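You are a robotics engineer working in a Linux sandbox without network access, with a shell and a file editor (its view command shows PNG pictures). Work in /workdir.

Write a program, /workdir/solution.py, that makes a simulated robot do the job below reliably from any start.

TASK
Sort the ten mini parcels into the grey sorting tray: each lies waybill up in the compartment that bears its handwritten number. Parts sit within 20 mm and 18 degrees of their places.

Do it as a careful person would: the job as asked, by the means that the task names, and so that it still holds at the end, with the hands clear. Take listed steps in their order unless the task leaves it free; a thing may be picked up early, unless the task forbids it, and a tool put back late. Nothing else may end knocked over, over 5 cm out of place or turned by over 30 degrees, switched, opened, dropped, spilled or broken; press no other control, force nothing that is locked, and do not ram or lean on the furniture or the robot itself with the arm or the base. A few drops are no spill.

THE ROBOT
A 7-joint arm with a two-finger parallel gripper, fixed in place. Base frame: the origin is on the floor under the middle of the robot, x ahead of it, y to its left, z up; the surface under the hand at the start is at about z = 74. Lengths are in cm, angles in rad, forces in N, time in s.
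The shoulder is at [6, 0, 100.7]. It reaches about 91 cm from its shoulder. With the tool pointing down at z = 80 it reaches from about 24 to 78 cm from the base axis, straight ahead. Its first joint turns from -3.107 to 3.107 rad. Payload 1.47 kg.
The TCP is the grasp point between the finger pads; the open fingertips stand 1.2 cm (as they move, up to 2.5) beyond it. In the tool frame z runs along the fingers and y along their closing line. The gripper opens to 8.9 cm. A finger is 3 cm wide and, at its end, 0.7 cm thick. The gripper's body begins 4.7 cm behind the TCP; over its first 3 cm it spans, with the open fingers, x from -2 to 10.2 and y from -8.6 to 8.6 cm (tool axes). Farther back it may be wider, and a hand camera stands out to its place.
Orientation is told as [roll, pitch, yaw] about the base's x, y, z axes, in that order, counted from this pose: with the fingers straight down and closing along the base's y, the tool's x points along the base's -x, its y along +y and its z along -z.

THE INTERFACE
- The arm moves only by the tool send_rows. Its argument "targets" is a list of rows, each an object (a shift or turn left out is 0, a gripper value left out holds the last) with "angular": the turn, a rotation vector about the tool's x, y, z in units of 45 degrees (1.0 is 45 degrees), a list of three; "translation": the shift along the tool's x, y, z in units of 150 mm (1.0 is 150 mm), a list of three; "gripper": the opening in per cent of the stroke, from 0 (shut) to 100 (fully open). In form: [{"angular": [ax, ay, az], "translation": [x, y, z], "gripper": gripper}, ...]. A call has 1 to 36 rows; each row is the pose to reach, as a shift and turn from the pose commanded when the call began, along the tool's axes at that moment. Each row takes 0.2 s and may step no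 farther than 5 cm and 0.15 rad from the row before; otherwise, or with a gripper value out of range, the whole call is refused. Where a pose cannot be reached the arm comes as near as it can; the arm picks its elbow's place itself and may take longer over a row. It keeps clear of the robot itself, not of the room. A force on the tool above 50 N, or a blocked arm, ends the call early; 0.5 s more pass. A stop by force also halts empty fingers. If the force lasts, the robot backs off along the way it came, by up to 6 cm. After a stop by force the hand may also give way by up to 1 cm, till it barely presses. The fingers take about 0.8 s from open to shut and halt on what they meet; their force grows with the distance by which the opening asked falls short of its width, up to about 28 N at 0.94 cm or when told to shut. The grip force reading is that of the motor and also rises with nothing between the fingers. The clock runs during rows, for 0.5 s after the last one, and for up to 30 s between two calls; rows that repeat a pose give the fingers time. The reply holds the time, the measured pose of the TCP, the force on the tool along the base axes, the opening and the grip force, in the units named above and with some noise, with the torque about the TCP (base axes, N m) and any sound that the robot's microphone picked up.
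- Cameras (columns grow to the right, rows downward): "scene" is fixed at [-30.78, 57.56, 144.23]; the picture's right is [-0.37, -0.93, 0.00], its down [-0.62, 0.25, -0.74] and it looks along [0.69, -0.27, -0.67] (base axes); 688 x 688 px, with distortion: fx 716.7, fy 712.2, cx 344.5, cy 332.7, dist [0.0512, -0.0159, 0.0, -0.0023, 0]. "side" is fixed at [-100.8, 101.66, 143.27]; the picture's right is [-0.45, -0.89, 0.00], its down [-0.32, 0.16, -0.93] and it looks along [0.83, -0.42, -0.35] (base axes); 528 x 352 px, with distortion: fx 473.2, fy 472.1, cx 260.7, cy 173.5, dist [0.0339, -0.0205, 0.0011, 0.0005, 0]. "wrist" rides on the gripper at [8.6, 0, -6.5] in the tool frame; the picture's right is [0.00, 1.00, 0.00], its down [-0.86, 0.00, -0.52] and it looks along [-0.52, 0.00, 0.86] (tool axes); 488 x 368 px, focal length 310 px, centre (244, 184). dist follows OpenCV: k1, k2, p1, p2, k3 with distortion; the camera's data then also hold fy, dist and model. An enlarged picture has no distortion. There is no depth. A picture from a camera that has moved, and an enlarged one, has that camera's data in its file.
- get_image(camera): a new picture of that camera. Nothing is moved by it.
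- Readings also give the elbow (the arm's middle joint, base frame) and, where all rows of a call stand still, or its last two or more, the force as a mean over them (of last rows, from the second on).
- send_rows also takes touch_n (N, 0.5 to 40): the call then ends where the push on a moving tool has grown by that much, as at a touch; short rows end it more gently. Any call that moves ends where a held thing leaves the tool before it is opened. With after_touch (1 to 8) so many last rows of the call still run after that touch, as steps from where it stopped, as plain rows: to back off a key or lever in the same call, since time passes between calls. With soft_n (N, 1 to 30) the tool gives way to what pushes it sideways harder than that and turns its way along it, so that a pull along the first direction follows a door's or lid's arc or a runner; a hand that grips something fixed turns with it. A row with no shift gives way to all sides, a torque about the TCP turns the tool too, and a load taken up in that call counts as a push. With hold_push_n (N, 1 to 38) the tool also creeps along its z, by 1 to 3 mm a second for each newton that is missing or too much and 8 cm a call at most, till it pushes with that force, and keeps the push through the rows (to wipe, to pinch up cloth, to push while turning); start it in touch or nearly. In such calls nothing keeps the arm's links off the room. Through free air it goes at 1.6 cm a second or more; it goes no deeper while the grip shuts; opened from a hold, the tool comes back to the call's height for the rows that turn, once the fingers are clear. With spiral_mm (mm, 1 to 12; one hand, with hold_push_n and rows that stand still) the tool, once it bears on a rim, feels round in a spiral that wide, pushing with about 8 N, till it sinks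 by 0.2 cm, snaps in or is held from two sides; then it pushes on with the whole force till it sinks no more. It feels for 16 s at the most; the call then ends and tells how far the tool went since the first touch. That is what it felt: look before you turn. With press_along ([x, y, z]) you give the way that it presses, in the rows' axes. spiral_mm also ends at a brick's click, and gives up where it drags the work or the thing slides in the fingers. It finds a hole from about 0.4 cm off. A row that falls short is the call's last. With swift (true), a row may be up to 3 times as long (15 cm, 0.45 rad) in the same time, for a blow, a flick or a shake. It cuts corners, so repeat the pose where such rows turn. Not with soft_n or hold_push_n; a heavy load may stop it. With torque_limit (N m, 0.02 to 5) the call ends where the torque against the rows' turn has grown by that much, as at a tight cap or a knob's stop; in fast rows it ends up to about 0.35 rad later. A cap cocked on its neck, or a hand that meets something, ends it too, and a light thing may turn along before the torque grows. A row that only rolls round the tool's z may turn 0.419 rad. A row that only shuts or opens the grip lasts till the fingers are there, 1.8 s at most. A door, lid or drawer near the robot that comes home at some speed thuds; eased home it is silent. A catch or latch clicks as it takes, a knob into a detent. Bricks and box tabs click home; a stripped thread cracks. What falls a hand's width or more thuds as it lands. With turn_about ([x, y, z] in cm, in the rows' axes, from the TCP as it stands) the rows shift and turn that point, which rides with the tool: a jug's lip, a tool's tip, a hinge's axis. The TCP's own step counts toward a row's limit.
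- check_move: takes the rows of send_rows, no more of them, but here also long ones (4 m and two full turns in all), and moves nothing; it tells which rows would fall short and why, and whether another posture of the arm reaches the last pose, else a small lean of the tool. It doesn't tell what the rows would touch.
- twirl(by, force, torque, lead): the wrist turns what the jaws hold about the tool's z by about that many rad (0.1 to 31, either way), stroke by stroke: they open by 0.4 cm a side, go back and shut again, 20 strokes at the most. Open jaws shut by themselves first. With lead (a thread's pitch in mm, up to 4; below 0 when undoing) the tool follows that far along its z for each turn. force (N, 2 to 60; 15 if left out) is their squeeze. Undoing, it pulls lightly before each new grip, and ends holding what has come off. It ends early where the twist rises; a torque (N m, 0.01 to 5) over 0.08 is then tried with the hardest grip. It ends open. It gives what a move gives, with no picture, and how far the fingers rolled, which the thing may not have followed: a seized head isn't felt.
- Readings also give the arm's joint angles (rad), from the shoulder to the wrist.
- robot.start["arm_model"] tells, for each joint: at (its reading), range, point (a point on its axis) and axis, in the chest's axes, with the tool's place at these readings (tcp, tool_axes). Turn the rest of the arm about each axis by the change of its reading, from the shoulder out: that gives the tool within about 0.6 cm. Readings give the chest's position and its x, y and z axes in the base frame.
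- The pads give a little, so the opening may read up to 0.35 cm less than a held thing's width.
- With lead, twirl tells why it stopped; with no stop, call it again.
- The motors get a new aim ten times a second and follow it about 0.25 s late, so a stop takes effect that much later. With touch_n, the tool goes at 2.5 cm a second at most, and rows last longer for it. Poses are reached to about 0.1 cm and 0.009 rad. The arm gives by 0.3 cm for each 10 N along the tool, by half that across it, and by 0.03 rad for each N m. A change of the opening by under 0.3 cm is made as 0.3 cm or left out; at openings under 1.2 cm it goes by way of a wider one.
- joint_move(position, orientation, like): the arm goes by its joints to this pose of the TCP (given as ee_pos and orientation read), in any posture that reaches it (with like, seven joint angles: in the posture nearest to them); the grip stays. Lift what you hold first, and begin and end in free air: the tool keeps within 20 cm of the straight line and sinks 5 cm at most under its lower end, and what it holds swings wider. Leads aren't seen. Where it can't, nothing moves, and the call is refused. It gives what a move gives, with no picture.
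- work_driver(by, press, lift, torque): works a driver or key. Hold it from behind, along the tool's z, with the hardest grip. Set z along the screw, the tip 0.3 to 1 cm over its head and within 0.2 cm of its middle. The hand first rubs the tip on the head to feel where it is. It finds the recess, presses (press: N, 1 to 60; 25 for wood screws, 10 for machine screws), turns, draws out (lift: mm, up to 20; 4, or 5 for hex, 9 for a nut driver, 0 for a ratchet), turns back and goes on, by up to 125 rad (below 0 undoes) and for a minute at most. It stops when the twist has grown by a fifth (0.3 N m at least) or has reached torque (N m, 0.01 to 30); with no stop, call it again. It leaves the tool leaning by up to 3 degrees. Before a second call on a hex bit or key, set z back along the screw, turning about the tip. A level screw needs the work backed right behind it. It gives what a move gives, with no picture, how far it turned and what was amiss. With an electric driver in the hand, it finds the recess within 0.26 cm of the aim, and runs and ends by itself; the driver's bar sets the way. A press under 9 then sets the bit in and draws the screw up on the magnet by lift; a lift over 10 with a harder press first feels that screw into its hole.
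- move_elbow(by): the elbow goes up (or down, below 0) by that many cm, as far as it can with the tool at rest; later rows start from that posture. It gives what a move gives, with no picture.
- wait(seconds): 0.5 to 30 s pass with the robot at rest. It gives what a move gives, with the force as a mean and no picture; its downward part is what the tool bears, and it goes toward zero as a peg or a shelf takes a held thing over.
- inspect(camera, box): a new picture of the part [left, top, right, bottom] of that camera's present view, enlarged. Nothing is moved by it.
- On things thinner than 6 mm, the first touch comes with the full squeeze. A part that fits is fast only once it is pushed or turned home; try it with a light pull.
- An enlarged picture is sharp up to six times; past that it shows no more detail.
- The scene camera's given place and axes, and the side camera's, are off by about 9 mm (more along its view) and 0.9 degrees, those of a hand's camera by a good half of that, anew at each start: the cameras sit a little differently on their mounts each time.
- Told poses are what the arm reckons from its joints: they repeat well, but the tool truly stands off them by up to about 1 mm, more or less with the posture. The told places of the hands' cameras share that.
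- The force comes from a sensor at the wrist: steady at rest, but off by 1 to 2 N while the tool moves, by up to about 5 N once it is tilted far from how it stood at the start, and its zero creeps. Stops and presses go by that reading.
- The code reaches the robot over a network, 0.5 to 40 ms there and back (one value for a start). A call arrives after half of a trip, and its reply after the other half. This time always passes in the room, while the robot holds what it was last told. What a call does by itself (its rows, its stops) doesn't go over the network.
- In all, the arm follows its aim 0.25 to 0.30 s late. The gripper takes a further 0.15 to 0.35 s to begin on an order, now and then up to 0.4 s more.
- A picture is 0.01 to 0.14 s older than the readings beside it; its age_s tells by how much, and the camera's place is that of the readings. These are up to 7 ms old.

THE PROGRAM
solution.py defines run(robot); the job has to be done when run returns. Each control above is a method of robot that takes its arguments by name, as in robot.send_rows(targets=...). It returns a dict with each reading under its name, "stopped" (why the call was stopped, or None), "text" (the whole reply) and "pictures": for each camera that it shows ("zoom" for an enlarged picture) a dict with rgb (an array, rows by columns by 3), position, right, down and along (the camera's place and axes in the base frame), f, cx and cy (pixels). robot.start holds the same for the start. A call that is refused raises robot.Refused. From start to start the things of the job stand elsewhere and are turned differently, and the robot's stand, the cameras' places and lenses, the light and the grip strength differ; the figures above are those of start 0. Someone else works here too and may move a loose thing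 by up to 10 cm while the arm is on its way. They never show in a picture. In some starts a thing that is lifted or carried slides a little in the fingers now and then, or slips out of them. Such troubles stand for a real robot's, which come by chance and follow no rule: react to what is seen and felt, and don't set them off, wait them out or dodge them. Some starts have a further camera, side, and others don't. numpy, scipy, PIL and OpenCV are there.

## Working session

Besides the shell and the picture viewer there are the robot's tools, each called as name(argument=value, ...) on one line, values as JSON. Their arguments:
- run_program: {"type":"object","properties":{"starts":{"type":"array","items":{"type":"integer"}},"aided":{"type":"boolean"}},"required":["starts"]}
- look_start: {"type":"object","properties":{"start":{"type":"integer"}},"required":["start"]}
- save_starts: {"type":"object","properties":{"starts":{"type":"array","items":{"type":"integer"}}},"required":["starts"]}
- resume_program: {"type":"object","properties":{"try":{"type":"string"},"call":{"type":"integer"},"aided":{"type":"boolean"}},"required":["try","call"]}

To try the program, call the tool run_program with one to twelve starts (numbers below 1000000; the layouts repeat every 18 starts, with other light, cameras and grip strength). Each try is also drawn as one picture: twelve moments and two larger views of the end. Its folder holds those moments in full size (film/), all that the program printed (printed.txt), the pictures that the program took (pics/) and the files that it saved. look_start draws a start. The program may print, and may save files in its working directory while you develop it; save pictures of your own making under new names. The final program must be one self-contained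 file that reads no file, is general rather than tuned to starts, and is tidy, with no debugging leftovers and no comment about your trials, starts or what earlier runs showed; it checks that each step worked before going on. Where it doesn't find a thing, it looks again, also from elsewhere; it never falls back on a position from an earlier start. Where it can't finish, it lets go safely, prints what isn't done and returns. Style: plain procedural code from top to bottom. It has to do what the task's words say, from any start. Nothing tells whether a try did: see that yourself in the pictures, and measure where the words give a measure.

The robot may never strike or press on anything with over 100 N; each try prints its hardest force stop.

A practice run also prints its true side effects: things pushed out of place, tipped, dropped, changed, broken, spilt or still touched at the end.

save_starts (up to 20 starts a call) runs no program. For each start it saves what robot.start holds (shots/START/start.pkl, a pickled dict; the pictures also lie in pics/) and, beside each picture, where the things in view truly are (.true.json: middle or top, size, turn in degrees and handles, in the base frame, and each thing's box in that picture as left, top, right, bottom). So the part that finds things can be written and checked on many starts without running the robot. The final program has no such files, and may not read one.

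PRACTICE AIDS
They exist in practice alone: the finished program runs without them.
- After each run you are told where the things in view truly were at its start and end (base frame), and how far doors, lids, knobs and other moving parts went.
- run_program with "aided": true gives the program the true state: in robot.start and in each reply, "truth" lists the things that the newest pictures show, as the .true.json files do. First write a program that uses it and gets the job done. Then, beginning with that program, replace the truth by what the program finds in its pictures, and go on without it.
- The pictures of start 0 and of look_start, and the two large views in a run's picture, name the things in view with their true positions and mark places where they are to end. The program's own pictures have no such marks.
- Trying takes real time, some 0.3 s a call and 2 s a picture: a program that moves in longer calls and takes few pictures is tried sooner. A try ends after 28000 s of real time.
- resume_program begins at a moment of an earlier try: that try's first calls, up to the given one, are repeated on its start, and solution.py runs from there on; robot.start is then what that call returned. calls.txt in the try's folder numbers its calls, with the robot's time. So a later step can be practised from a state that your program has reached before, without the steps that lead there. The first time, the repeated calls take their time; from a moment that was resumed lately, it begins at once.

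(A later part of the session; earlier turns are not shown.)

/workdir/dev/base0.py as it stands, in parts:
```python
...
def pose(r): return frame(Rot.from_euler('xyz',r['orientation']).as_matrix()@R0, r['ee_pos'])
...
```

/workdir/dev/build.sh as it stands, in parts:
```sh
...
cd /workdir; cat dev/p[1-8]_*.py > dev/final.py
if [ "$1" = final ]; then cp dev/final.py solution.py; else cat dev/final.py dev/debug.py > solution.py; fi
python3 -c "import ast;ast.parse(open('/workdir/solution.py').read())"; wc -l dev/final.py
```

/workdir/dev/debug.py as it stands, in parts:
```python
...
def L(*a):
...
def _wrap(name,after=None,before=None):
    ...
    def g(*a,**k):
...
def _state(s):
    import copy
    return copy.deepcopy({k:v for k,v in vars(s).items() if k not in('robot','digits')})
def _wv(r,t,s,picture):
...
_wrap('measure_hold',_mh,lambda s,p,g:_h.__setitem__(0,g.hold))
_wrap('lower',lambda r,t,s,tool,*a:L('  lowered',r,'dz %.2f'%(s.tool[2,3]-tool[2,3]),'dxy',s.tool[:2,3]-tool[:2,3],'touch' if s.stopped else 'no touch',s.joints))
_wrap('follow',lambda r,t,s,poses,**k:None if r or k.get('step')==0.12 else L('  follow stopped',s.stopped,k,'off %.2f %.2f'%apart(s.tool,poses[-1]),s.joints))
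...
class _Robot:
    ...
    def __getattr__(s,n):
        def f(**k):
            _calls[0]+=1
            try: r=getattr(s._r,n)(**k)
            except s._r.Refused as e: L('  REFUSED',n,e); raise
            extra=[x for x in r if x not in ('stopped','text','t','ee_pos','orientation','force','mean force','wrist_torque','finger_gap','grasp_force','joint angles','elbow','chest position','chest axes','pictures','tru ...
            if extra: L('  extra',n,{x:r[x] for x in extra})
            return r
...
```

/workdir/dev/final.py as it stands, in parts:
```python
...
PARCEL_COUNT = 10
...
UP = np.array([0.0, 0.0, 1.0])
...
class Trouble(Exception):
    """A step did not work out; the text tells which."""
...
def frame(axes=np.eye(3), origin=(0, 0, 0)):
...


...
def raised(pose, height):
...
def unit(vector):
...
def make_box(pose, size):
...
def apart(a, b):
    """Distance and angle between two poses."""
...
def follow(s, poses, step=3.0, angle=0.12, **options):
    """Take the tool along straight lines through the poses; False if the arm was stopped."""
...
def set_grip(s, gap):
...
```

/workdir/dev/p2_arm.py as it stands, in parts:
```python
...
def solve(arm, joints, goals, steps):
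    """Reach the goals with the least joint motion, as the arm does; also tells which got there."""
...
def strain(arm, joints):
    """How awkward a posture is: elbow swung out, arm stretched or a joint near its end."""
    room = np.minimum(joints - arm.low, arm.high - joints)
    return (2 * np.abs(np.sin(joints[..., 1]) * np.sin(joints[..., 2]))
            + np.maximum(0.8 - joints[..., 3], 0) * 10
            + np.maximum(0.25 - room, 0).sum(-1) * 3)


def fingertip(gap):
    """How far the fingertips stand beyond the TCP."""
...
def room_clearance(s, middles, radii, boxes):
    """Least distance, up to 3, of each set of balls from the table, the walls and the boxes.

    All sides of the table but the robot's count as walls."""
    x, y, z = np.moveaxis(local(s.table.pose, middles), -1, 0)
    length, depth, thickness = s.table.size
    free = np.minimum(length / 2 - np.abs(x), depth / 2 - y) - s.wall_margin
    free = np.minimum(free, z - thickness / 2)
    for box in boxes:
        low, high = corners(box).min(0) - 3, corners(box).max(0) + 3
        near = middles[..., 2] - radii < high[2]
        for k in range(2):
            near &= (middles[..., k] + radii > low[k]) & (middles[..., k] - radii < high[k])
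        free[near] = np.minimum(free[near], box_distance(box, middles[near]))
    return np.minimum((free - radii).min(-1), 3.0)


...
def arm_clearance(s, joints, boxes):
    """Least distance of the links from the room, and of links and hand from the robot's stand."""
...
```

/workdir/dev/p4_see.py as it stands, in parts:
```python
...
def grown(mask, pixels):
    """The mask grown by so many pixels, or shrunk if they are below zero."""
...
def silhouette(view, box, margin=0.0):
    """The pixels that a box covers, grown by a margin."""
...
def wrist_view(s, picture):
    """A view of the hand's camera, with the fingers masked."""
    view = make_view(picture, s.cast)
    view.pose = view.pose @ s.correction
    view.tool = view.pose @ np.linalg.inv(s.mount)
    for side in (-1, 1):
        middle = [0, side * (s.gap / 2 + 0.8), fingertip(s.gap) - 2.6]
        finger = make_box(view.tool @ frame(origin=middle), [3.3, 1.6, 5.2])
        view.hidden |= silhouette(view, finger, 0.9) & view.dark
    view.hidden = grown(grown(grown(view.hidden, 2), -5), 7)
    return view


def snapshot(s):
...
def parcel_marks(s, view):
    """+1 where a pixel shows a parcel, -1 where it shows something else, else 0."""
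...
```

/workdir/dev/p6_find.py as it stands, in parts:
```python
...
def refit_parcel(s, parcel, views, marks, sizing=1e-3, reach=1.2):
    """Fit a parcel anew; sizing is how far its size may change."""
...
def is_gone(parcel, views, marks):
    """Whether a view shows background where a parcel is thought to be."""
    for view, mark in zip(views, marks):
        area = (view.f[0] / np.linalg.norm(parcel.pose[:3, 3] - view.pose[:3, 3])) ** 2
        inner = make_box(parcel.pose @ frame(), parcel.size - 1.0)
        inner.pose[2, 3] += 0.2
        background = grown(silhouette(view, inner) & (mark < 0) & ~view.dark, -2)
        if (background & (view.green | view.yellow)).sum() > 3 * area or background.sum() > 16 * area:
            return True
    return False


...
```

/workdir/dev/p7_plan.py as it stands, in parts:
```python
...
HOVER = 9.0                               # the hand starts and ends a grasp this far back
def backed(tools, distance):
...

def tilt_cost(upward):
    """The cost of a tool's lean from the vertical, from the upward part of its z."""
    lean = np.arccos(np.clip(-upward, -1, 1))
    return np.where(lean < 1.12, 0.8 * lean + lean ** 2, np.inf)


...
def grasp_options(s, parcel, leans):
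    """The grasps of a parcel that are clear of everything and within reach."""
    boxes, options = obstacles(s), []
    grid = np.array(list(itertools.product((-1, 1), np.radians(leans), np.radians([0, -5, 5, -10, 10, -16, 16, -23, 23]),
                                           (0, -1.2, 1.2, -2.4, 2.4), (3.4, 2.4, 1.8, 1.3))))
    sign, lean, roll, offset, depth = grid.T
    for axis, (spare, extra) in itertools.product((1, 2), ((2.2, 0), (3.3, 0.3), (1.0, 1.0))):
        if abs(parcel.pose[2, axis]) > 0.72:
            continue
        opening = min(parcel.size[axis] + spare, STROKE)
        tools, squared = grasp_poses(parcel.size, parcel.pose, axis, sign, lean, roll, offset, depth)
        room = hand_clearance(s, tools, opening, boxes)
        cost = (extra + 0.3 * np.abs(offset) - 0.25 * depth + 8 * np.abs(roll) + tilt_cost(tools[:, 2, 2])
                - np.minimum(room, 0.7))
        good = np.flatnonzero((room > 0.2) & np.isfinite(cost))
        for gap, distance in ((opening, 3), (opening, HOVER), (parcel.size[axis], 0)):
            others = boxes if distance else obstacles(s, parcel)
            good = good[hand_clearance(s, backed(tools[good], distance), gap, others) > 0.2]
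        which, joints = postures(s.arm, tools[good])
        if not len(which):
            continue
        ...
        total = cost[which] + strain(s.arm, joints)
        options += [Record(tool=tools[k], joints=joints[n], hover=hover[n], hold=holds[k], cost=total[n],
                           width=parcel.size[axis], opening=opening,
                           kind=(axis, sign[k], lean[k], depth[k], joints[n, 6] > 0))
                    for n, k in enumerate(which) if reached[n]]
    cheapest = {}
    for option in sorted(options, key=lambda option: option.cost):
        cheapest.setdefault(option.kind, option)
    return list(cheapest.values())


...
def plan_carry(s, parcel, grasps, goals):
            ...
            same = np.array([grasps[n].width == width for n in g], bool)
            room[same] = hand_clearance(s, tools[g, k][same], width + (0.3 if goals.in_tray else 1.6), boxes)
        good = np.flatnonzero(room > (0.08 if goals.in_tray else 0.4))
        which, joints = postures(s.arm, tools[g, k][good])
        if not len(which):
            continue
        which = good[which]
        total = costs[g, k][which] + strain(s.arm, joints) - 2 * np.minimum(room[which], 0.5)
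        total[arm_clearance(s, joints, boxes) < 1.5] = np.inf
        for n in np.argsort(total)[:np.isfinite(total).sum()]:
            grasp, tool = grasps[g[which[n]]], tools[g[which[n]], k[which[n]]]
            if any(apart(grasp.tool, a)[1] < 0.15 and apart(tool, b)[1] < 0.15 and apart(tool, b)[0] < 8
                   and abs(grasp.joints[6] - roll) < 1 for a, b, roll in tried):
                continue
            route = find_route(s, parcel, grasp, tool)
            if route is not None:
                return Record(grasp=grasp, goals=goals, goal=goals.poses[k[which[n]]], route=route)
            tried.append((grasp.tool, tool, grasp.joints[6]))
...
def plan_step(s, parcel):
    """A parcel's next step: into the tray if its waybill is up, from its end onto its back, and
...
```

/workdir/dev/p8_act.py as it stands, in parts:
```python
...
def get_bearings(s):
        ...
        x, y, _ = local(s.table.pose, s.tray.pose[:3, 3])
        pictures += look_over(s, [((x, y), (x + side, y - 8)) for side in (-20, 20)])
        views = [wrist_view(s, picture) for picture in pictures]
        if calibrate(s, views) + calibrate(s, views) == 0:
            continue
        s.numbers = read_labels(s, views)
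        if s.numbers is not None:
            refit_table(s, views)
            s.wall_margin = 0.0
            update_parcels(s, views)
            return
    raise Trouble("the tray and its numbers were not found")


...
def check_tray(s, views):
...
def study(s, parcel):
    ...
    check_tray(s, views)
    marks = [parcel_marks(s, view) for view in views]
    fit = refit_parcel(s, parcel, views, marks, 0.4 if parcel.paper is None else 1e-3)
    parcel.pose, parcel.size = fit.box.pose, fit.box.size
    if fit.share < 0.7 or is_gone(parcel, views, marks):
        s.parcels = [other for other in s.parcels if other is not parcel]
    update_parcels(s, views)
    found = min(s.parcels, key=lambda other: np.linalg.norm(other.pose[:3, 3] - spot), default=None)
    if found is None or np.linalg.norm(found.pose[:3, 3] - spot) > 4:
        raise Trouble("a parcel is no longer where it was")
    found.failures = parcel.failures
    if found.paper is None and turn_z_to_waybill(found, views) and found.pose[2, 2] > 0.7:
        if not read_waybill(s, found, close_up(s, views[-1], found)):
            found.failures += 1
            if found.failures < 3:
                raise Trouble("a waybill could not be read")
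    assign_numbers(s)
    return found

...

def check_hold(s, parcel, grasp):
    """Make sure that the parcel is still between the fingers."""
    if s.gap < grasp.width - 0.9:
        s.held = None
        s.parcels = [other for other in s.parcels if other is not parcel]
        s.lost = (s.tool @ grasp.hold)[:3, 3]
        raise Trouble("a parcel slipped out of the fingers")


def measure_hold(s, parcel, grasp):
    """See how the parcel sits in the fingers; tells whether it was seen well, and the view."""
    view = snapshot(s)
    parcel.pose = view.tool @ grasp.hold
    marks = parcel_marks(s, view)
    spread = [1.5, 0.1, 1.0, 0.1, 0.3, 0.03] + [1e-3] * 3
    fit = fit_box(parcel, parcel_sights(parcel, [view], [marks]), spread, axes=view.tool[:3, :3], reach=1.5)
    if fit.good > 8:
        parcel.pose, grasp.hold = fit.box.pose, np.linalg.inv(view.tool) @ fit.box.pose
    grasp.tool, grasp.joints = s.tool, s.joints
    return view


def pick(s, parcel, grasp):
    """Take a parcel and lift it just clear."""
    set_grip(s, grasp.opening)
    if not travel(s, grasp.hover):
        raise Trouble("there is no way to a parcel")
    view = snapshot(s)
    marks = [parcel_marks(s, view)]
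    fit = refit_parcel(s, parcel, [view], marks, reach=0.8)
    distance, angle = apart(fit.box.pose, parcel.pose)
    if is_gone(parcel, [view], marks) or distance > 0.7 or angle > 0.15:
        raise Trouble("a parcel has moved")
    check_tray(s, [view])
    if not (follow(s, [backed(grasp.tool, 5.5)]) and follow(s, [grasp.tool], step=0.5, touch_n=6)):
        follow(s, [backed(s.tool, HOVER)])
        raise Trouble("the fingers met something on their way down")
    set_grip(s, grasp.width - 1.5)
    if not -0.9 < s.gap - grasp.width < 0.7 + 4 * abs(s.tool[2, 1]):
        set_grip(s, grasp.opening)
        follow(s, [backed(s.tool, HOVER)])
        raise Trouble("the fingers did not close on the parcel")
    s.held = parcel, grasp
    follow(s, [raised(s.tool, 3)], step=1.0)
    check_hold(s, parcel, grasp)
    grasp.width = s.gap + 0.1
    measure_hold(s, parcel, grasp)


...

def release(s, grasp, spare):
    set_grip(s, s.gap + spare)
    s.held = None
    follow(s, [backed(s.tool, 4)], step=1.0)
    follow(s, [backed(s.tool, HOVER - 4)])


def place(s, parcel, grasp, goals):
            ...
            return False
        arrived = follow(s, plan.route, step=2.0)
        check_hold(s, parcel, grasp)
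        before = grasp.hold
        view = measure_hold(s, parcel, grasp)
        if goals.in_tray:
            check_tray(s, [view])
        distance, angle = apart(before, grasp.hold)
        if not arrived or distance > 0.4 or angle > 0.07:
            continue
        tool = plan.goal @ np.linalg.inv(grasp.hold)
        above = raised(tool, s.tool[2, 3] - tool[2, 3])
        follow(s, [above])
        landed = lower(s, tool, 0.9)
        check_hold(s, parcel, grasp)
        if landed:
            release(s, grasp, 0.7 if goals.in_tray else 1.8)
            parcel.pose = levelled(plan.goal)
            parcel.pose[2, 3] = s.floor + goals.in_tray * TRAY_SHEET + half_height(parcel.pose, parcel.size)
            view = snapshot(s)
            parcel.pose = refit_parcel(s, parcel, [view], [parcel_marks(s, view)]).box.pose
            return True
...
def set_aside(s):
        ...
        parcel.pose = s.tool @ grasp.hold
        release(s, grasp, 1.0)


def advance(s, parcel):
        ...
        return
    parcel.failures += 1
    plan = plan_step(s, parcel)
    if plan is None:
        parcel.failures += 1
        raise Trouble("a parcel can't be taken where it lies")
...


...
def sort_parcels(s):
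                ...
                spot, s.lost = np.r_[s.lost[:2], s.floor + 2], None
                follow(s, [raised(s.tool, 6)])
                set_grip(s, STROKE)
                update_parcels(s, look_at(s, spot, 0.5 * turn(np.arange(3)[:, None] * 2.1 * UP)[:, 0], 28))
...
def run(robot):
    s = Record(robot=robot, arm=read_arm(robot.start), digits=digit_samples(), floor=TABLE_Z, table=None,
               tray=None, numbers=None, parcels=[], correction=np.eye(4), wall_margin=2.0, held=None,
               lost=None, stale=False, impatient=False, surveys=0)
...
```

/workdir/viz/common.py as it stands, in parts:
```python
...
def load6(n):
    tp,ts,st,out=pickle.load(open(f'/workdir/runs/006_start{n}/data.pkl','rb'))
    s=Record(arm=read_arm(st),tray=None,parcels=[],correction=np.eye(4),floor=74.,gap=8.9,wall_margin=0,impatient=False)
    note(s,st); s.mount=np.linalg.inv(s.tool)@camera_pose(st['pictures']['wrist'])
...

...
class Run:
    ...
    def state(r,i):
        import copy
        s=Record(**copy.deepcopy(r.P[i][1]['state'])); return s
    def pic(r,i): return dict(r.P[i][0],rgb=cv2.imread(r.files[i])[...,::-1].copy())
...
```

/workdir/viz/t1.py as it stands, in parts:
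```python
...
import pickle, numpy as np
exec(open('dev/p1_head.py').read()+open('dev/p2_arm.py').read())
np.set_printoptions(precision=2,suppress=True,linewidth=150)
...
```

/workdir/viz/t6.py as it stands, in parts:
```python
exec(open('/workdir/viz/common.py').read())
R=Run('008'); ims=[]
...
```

View /workdir/viz/a.png

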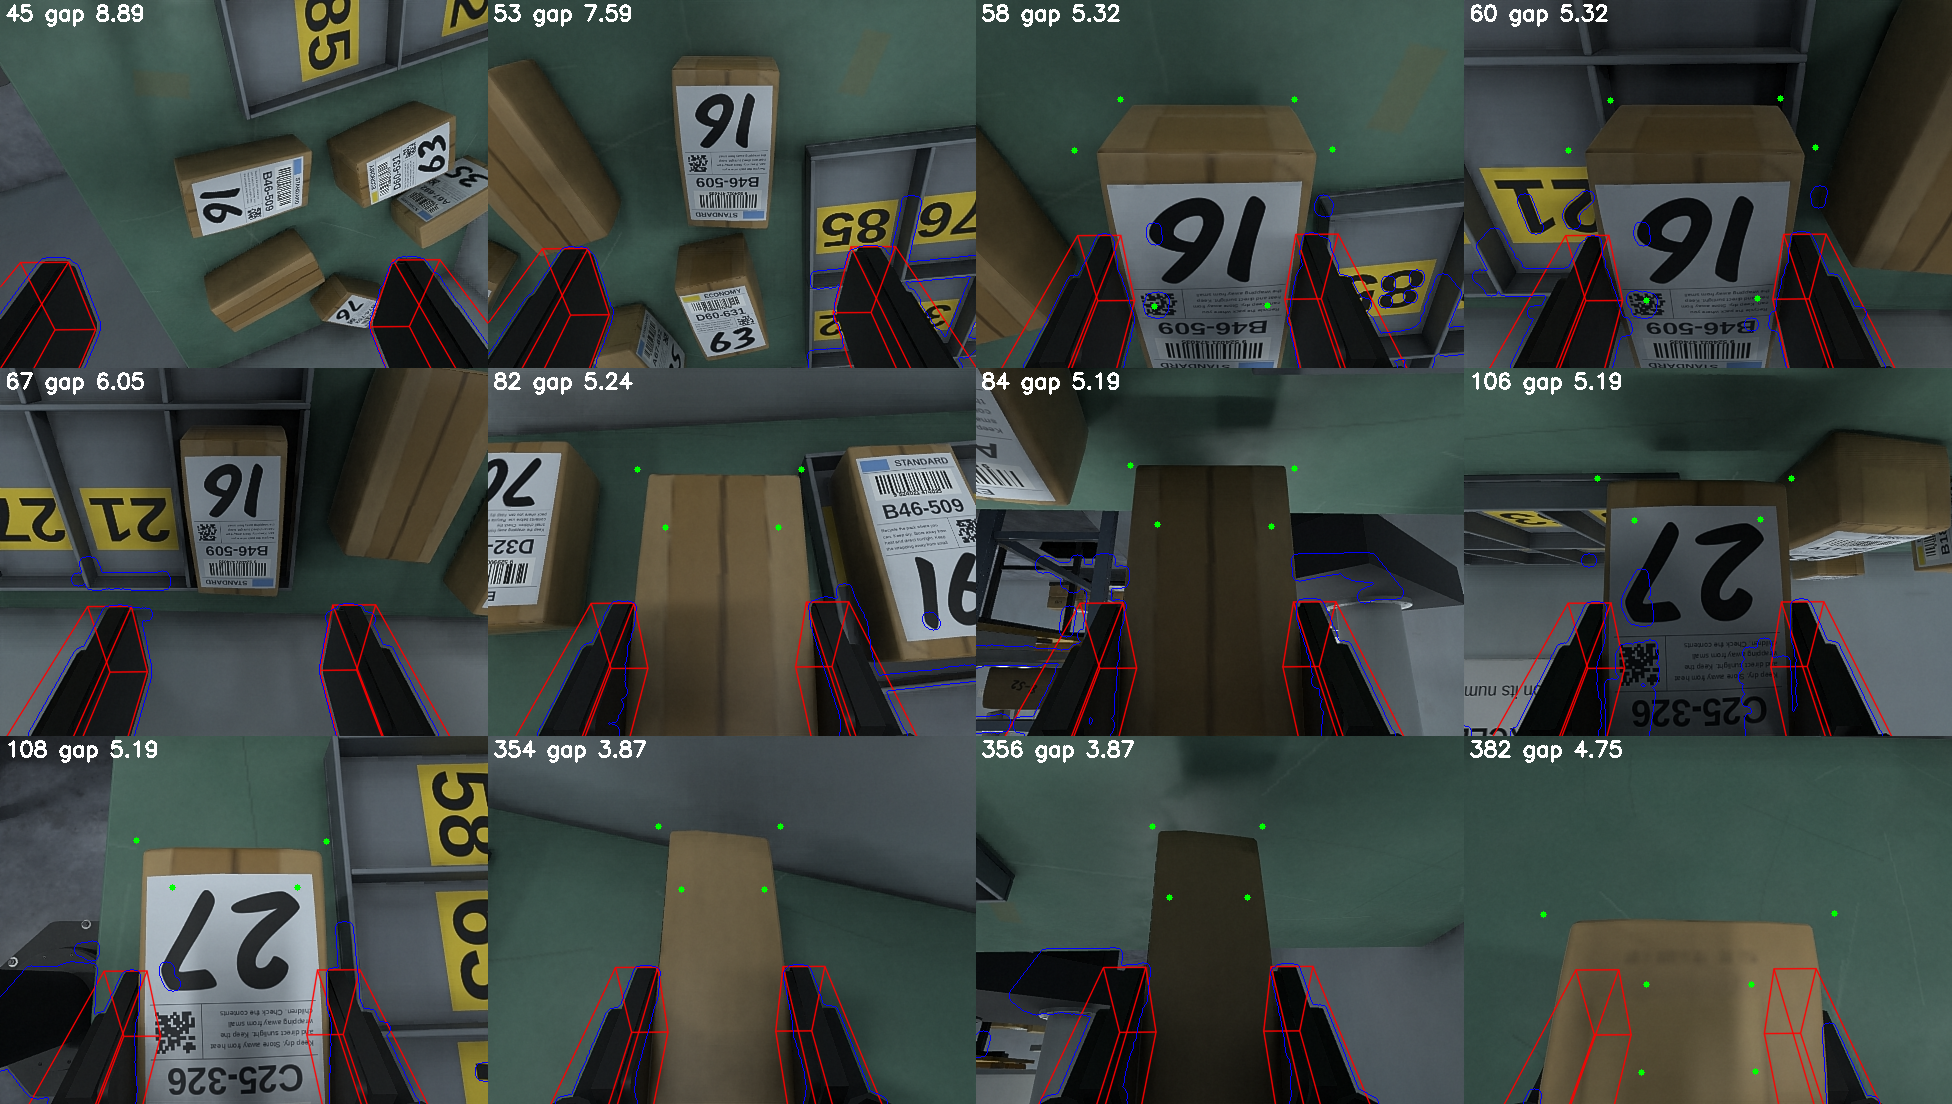

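```bash
cd /workdir && python3 - <<'EOF'
import re
def sub(f,a,b):
    t=open(f).read(); assert t.count(a)==1,(f,a,t.count(a)); open(f,'w').write(t.replace(a,b))
sub('dev/p4_see.py','''        middle = [0, side * (s.gap / 2 + 0.8), fingertip(s.gap) - 2.6]
        finger = make_box(view.tool @ frame(origin=middle), [3.3, 1.6, 5.2])
        view.hidden |= silhouette(view, finger, 0.9) & view.dark
''','''        middle = [0, side * (s.gap / 2 + 0.75), fingertip(s.gap) - 2.6]
        finger = make_box(view.tool @ frame(origin=middle), [3, 1.5, 5.2])
        view.hidden |= silhouette(view, finger, 0.15 + 0.35 * s.doubt) & view.dark
''')
sub('dev/p2_arm.py','- s.wall_margin','- s.doubt')
sub('dev/p2_arm.py','''    """How awkward a posture is: elbow swung out, arm stretched or a joint near its end."""''','''    """How awkward a posture is: elbow out, arm stretched, wrist bent back or a joint near its end."""''')
sub('dev/p2_arm.py','''            + np.maximum(0.8 - joints[..., 3], 0) * 10
''','''            + np.maximum(0.8 - joints[..., 3], 0) * 10 + np.maximum(0.2 - joints[..., 5], 0) * 3
''')
sub('dev/p6_find.py','''        background = grown(silhouette(view, inner) & (mark < 0) & ~view.dark, -2)
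        if (background & (view.green | view.yellow)).sum() > 3 * area or background.sum() > 16 * area:
            return True''','''        background = silhouette(view, inner) & (mark < 0) & (view.green | view.yellow)
        if grown(background, -2).sum() > 3 * area:
            return True''')
sub('dev/p6_find.py','"""Whether a view shows background where a parcel is thought to be."""','"""Whether a view shows the table or a tray label where a parcel is thought to be."""')
sub('dev/p7_plan.py','''def tilt_cost(''','''def withdrawn(tools, distance):
    """Tool poses drawn upward out of a grasp, with the pads kept in their planes."""
    y = tools[..., :3, 1]
    return frame(origin=distance * unit(UP - y[..., 2:] * y)) @ tools


def tilt_cost(''')
sub('dev/p7_plan.py','(3.4, 2.4, 1.8, 1.3))))','(3.4, 2.8, 2.3, 1.9, 1.6, 1.3))))')
sub('dev/p7_plan.py','0.3 * np.abs(offset) - 0.25 * depth + 8','0.3 * np.abs(offset) - 2 * np.log(depth) + 8')
sub('dev/p7_plan.py','''    return list(cheapest.values())''','''    for option in cheapest.values():
        option.cost += s.chance.uniform(0, 0.7 * parcel.failures)
    return list(cheapest.values())''')
sub('dev/p7_plan.py','''        total[arm_clearance(s, joints, boxes) < 1.5] = np.inf
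''','''        above, reached = solve(s.arm, joints, withdrawn(tools[g, k][which], HOVER), 5)
        tight = np.minimum(arm_clearance(s, joints, boxes), arm_clearance(s, above, boxes)) < 1.5
        total[tight | ~reached] = np.inf
''')
sub('dev/p8_act.py','s.wall_margin = 0.0','s.doubt = 0.0')
sub('dev/p8_act.py','wall_margin=2.0','doubt=2.0, chance=np.random.default_rng(0)')
sub('dev/p8_act.py','''def check_hold(s, parcel, grasp):
    """Make sure that the parcel is still between the fingers."""
    if s.gap < grasp.width - 0.9:
        s.held = None
        s.parcels = [other for other in s.parcels if other is not parcel]
        s.lost = (s.tool @ grasp.hold)[:3, 3]
        raise Trouble("a parcel slipped out of the fingers")
''','''def lose(s, parcel, spot):
    """Forget a parcel, so that it is searched for round the spot."""
    s.parcels = [other for other in s.parcels if other is not parcel]
    s.held, s.lost = None, spot


def check_hold(s, parcel, grasp):
    """Make sure that the parcel is still between the fingers."""
    if s.gap < grasp.width - 0.9:
        lose(s, parcel, (s.tool @ grasp.hold)[:3, 3])
        raise Trouble("a parcel slipped out of the fingers")


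def is_in_place(s, parcel):
    """Whether the hand's camera shows a parcel where it is thought to be."""
    view = snapshot(s)
    check_tray(s, [view])
    marks = [parcel_marks(s, view)]
    fit = refit_parcel(s, parcel, [view], marks, reach=0.8)
    distance, angle = apart(fit.box.pose, parcel.pose)
    return distance < 0.7 and angle < 0.15 and fit.share > 0.2 and not is_gone(parcel, [view], marks)
''')
t=open('dev/p8_act.py').read()
a=t.index('    view = snapshot(s)\n    marks = [parcel_marks(s, view)]\n    fit = refit_parcel(s, parcel, [view], marks, reach=0.8)\n    distance, angle = apart(fit.box.pose, parcel.pose)\n    if is_gone')
b=t.index('    s.held = parcel, grasp\n')
t=t[:a]+'''    there = (is_in_place(s, parcel) and follow(s, [backed(grasp.tool, 5.5)])
             and follow(s, [grasp.tool], step=0.5, touch_n=6) and is_in_place(s, parcel))
    if there:
        set_grip(s, grasp.width - 1.5)
    if not (there and -0.9 < s.gap - grasp.width < 0.7 + 4 * abs(s.tool[2, 1])):
        set_grip(s, grasp.opening)
        follow(s, [backed(grasp.tool, HOVER)], step=1.5)
        lose(s, parcel, parcel.pose[:3, 3])
        raise Trouble("a parcel was not where the fingers went for it")
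'''+t[b:]
open('dev/p8_act.py','w').write(t)
sub('dev/p8_act.py','''    follow(s, [backed(s.tool, 4)], step=1.0)
    follow(s, [backed(s.tool, HOVER - 4)])
''','''    follow(s, [withdrawn(s.tool, HOVER)], step=1.5)
''')
sub('dev/p8_act.py','def release(s, grasp, spare):','def release(s, spare):')
sub('dev/p8_act.py','release(s, grasp, 0.7 if','release(s, 0.7 if')
sub('dev/p8_act.py','release(s, grasp, 1.0)','release(s, 1.0)')
sub('dev/p8_act.py','''        check_hold(s, parcel, grasp)
        before = grasp.hold
''','''        check_hold(s, parcel, grasp)
        if not arrived:
            passed = np.argmin([sum(apart(s.tool, pose)) for pose in plan.route])
            follow(s, plan.route[passed::-1], step=2.0)
            check_hold(s, parcel, grasp)
            measure_hold(s, parcel, grasp)
            return False
        before = grasp.hold
''')
sub('dev/p8_act.py','if not arrived or distance > 0.4 or angle > 0.07:','if distance > 0.4 or angle > 0.07:')
sub('dev/p8_act.py','''    parcel.failures += 1
    plan = plan_step(s, parcel)
''','''    plan = plan_step(s, parcel)
    parcel.failures += 1
''')
sub('dev/p8_act.py','''    if found is None or np.linalg.norm(found.pose[:3, 3] - spot) > 4:
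''','''    if found is None or np.linalg.norm(found.pose[:3, 3] - spot) > 4:
        s.lost = spot if len(s.parcels) < PARCEL_COUNT else None
''')
sub('dev/p8_act.py','''                follow(s, [raised(s.tool, 6)])
''','''                follow(s, [raised(s.tool, 3)])
''')
sub('dev/debug.py',"and 'times' not in x]","and 'times' not in x and x!='stops so far' and 'as was asked' not in str(r[x])]")
sub('dev/debug.py',"if k not in('robot','digits')","if k not in('robot','digits','chance')")
sub('dev/debug.py',"_wrap('lower'","_wrap('check_hold',None,lambda s,p,g:L('  check gap',s.gap,'of %.2f'%g.width,s.stopped) if s.gap<g.width-0.3 else None)\n_wrap('lower'")
sub('viz/common.py','wall_margin=0','doubt=0,chance=np.random.default_rng(0)')
sub('viz/common.py',"['state'])); return s","['state'])); s.chance=np.random.default_rng(0); s.doubt=getattr(s,'doubt',0); return s")
EOF
dev/build.sh
```

```text
1679 dev/final.py
```

run_program(starts=[0,1,2,3,4,5])

```text
start 0: the program ran to its end; ended at 708 s after 533 calls; force stops 0; side effects: none; picture: runs/009_start0/film.png
truly, at the start (base frame, cm): 
truly, at the end (base frame, cm): sorting tray middle [47.7, 26.9, 74.9], turned -44.0 degrees; mini parcel middle [33.3, 32.5, 76.4], turned -43.0 degrees; mini parcel middle [54.3, 12.8, 76.2], turned -43.0 degrees; mini parcel middle [52.1, 31.4, 76.7], turned -44.0 degrees; mini parcel middle [43.8, 22.7, 76.5], turned 136.0 degrees; mini parcel middle [62.2, 21.1, 76.1], turned 137.0 degrees; mini parcel middle [41.5, 41.3, 76.3], turned 136.0 degrees; mini parcel middle [46.5, 36.1, 76.6], turned 145.0 degrees; mini parcel middle [38.2, 27.2, 76.8], turned 137.0 degrees; mini parcel middle [57.3, 26.4, 76.4], turned -45.0 degrees;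 mini parcel middle [49.0, 17.8, 76.1], turned 137.0 degrees
Trying again: a parcel slipped out of the fingers.
All ten parcels lie waybill up in their compartments.

start 1: the program ran to its end; ended at 858 s after 638 calls; force stops 0; side effects: none; picture: runs/009_start1/film.png
truly, at the start (base frame, cm): 
truly, at the end (base frame, cm): sorting tray middle [33.8, 33.7, 74.9], turned -40.0 degrees; mini parcel middle [18.7, 38.3, 76.4], turned -40.0 degrees; mini parcel middle [41.2, 19.9, 76.2], turned -40.0 degrees; mini parcel middle [37.6, 38.3, 76.7], turned 139.0 degrees; mini parcel middle [30.1, 29.3, 76.5], turned -40.0 degrees; mini parcel middle [48.9, 29.1, 76.1], turned 140.0 degrees; mini parcel middle [26.6, 47.6, 76.3], turned -41.0 degrees; mini parcel middle [32.0, 42.9, 76.6], turned 139.0 degrees; mini parcel middle [24.5, 33.8, 76.8], turned -40.0 degrees; mini parcel middle [43.2, 33.8, 76.4], turned 138.0 degrees; mini parcel middle [35.6, 24.5, 76.1], turned -40.0 degrees
Trying again: a parcel slipped out of the fingers.
Trying again: a parcel slipped out of the fingers.
Trying again: a parcel slipped out of the fingers.
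Trying again: a parcel was not where the fingers went for it.
Trying again: a parcel was not where the fingers went for it.
All ten parcels lie waybill up in their compartments.

start 2: the program ran to its end; ended at 738 s after 524 calls; force stops 0; side effects: none; picture: runs/009_start2/film.png
truly, at the start (base frame, cm): 
truly, at the end (base frame, cm): sorting tray middle [45.4, 9.4, 74.9], turned 3.0 degrees; mini parcel middle [31.3, 2.8, 76.4], turned -177.0 degrees; mini parcel middle [59.7, 4.2, 76.2], turned -176.0 degrees; mini parcel middle [45.0, 15.4, 76.7], turned 4.0 degrees; mini parcel middle [45.7, 3.4, 76.5], turned -177.0 degrees; mini parcel middle [59.2, 16.3, 76.1], turned 4.0 degrees; mini parcel middle [30.7, 14.4, 76.3], turned -177.0 degrees; mini parcel middle [37.8, 15.0, 76.6], turned -177.0 degrees; mini parcel middle [38.5, 3.1, 76.8], turned -176.0 degrees; mini parcel middle [52.1, 15.8, 76.4], turned -178.0 degrees; mini parcel middle [52.8, 3.9, 76.1], turned 5.0 degrees
All ten parcels lie waybill up in their compartments.

start 3: the program ran to its end; ended at 890 s after 678 calls; force stops 0; side effects: mini broken; picture: runs/009_start3/film.png
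truly, at the start (base frame, cm): 
truly, at the end (base frame, cm): sorting tray middle [48.9, 27.8, 74.9], turned -51.0 degrees; mini parcel middle [35.2, 35.2, 76.4], turned -50.0 degrees; mini parcel middle [53.4, 12.9, 76.2], turned 129.0 degrees; mini parcel middle [53.6, 31.6, 76.7], turned 130.0 degrees; mini parcel middle [44.5, 24.2, 76.5], turned -51.0 degrees; mini parcel middle [62.6, 20.4, 76.1], turned -50.0 degrees; mini parcel middle [44.4, 42.9, 76.3], turned -53.0 degrees; mini parcel middle [48.8, 37.1, 76.6], turned -52.0 degrees; mini parcel middle [39.8, 29.6, 76.8], turned -50.0 degrees; mini parcel middle [58.2, 26.1, 76.4], turned 128.0 degrees; mini parcel middle [49.0, 18.5, 76.1], turned 130.0 degrees
Trying again: a parcel slipped out of the fingers.
Trying again: a parcel could not be put where it was meant to go.
Trying again: a parcel slipped out of the fingers.
Trying again: a parcel was not where the fingers went for it.
Trying again: a parcel slipped out of the fingers.
All ten parcels lie waybill up in their compartments.

start 4: the program ran to its end; ended at 757 s after 541 calls; force stops 0; side effects: none; picture: runs/009_start4/film.png
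truly, at the start (base frame, cm): 
truly, at the end (base frame, cm): sorting tray middle [44.8, -2.9, 74.9], turned -85.0 degrees; mini parcel middle [37.7, 10.8, 76.4], turned -84.0 degrees; mini parcel middle [40.0, -17.7, 76.2], turned -85.0 degrees; mini parcel middle [51.2, -2.4, 76.7], turned -85.0 degrees; mini parcel middle [39.2, -3.5, 76.5], turned 95.0 degrees; mini parcel middle [51.9, -16.6, 76.1], turned -85.0 degrees; mini parcel middle [49.6, 12.0, 76.3], turned -85.0 degrees; mini parcel middle [50.3, 4.8, 76.6], turned 95.0 degrees; mini parcel middle [38.4, 3.7, 76.8], turned -85.0 degrees; mini parcel middle [51.1, -9.5, 76.4], turned 94.0 degrees; mini parcel middle [39.9, -10.7, 76.1], turned 96.0 degrees
Trying again: a parcel could not be put where it was meant to go.
All ten parcels lie waybill up in their compartments.

start 5: the program ran to its end; ended at 1766 s after 1255 calls; force stops 0; side effects: none; picture: runs/009_start5/film.png
truly, at the start (base frame, cm): 
truly, at the end (base frame, cm): sorting tray middle [46.4, 31.1, 74.9], turned -44.0 degrees; mini parcel middle [32.0, 36.9, 76.4], turned -45.0 degrees; mini parcel middle [52.8, 17.0, 76.2], turned -45.0 degrees; mini parcel middle [50.9, 35.7, 76.7], turned -45.0 degrees; mini parcel middle [42.5, 27.1, 76.5], turned 136.0 degrees; mini parcel middle [61.2, 25.6, 76.1], turned -44.0 degrees; mini parcel middle [40.3, 45.6, 76.3], turned 134.0 degrees; mini parcel middle [45.5, 40.5, 76.6], turned 135.0 degrees; mini parcel middle [37.5, 32.0, 76.8], turned 136.0 degrees; mini parcel middle [55.9, 30.6, 76.4], turned 134.0 degrees; mini parcel middle [47.0, 21.5, 76.1], turned 136.0 degrees
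Trying again: a parcel could not be put where it was meant to go.
Trying again: a parcel is no longer where it was.
Trying again: a parcel was not where the fingers went for it.
Trying again: a parcel was not where the fingers went for it.
Trying again: a parcel was not where the fingers went for it.
Trying again: a parcel was not where the fingers went for it.
Trying again: a parcel was not where the fingers went for it.
Trying again: a parcel was not where the fingers went for it.
Trying again: a parcel was not where the fingers went for it.
Trying again: a parcel was not where the fingers went for it.
Trying again: a parcel was not where the fingers went for it.
Trying again: a parcel was not where the fingers went for it.
Trying again: a parcel was not where the fingers went for it.
Trying again: a parcel was not where the fingers went for it.
Trying again: a parcel was not where the fingers went for it.
Trying again: a parcel was not where the fingers went for it.
Trying again: a parcel was not where the fingers went for it.
Trying again: a parcel was not where the fingers went for it.
Trying again: a parcel was not where the fingers went for it.
Trying again: a parcel was not where the fingers went for it.
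Trying again: a parcel was not where the fingers went for it.
Trying again: a parcel was not where the fingers went for it.
Trying again: a parcel was not where the fingers went for it.
Trying again: a parcel was not where the fingers went for it.
Trying again: a parcel was not where the fingers went for it.
Trying again: a parcel was not where the fingers went for it.
Trying again: a parcel was not where the fingers went for it.
Trying again: a parcel was not where the fingers went for it.
Trying again: a parcel was not where the fingers went for it.
Trying again: a parcel was not where the fingers went for it.
Trying again: a parcel could not be put where it was meant to go.
All ten parcels lie waybill up in their compartments.
```

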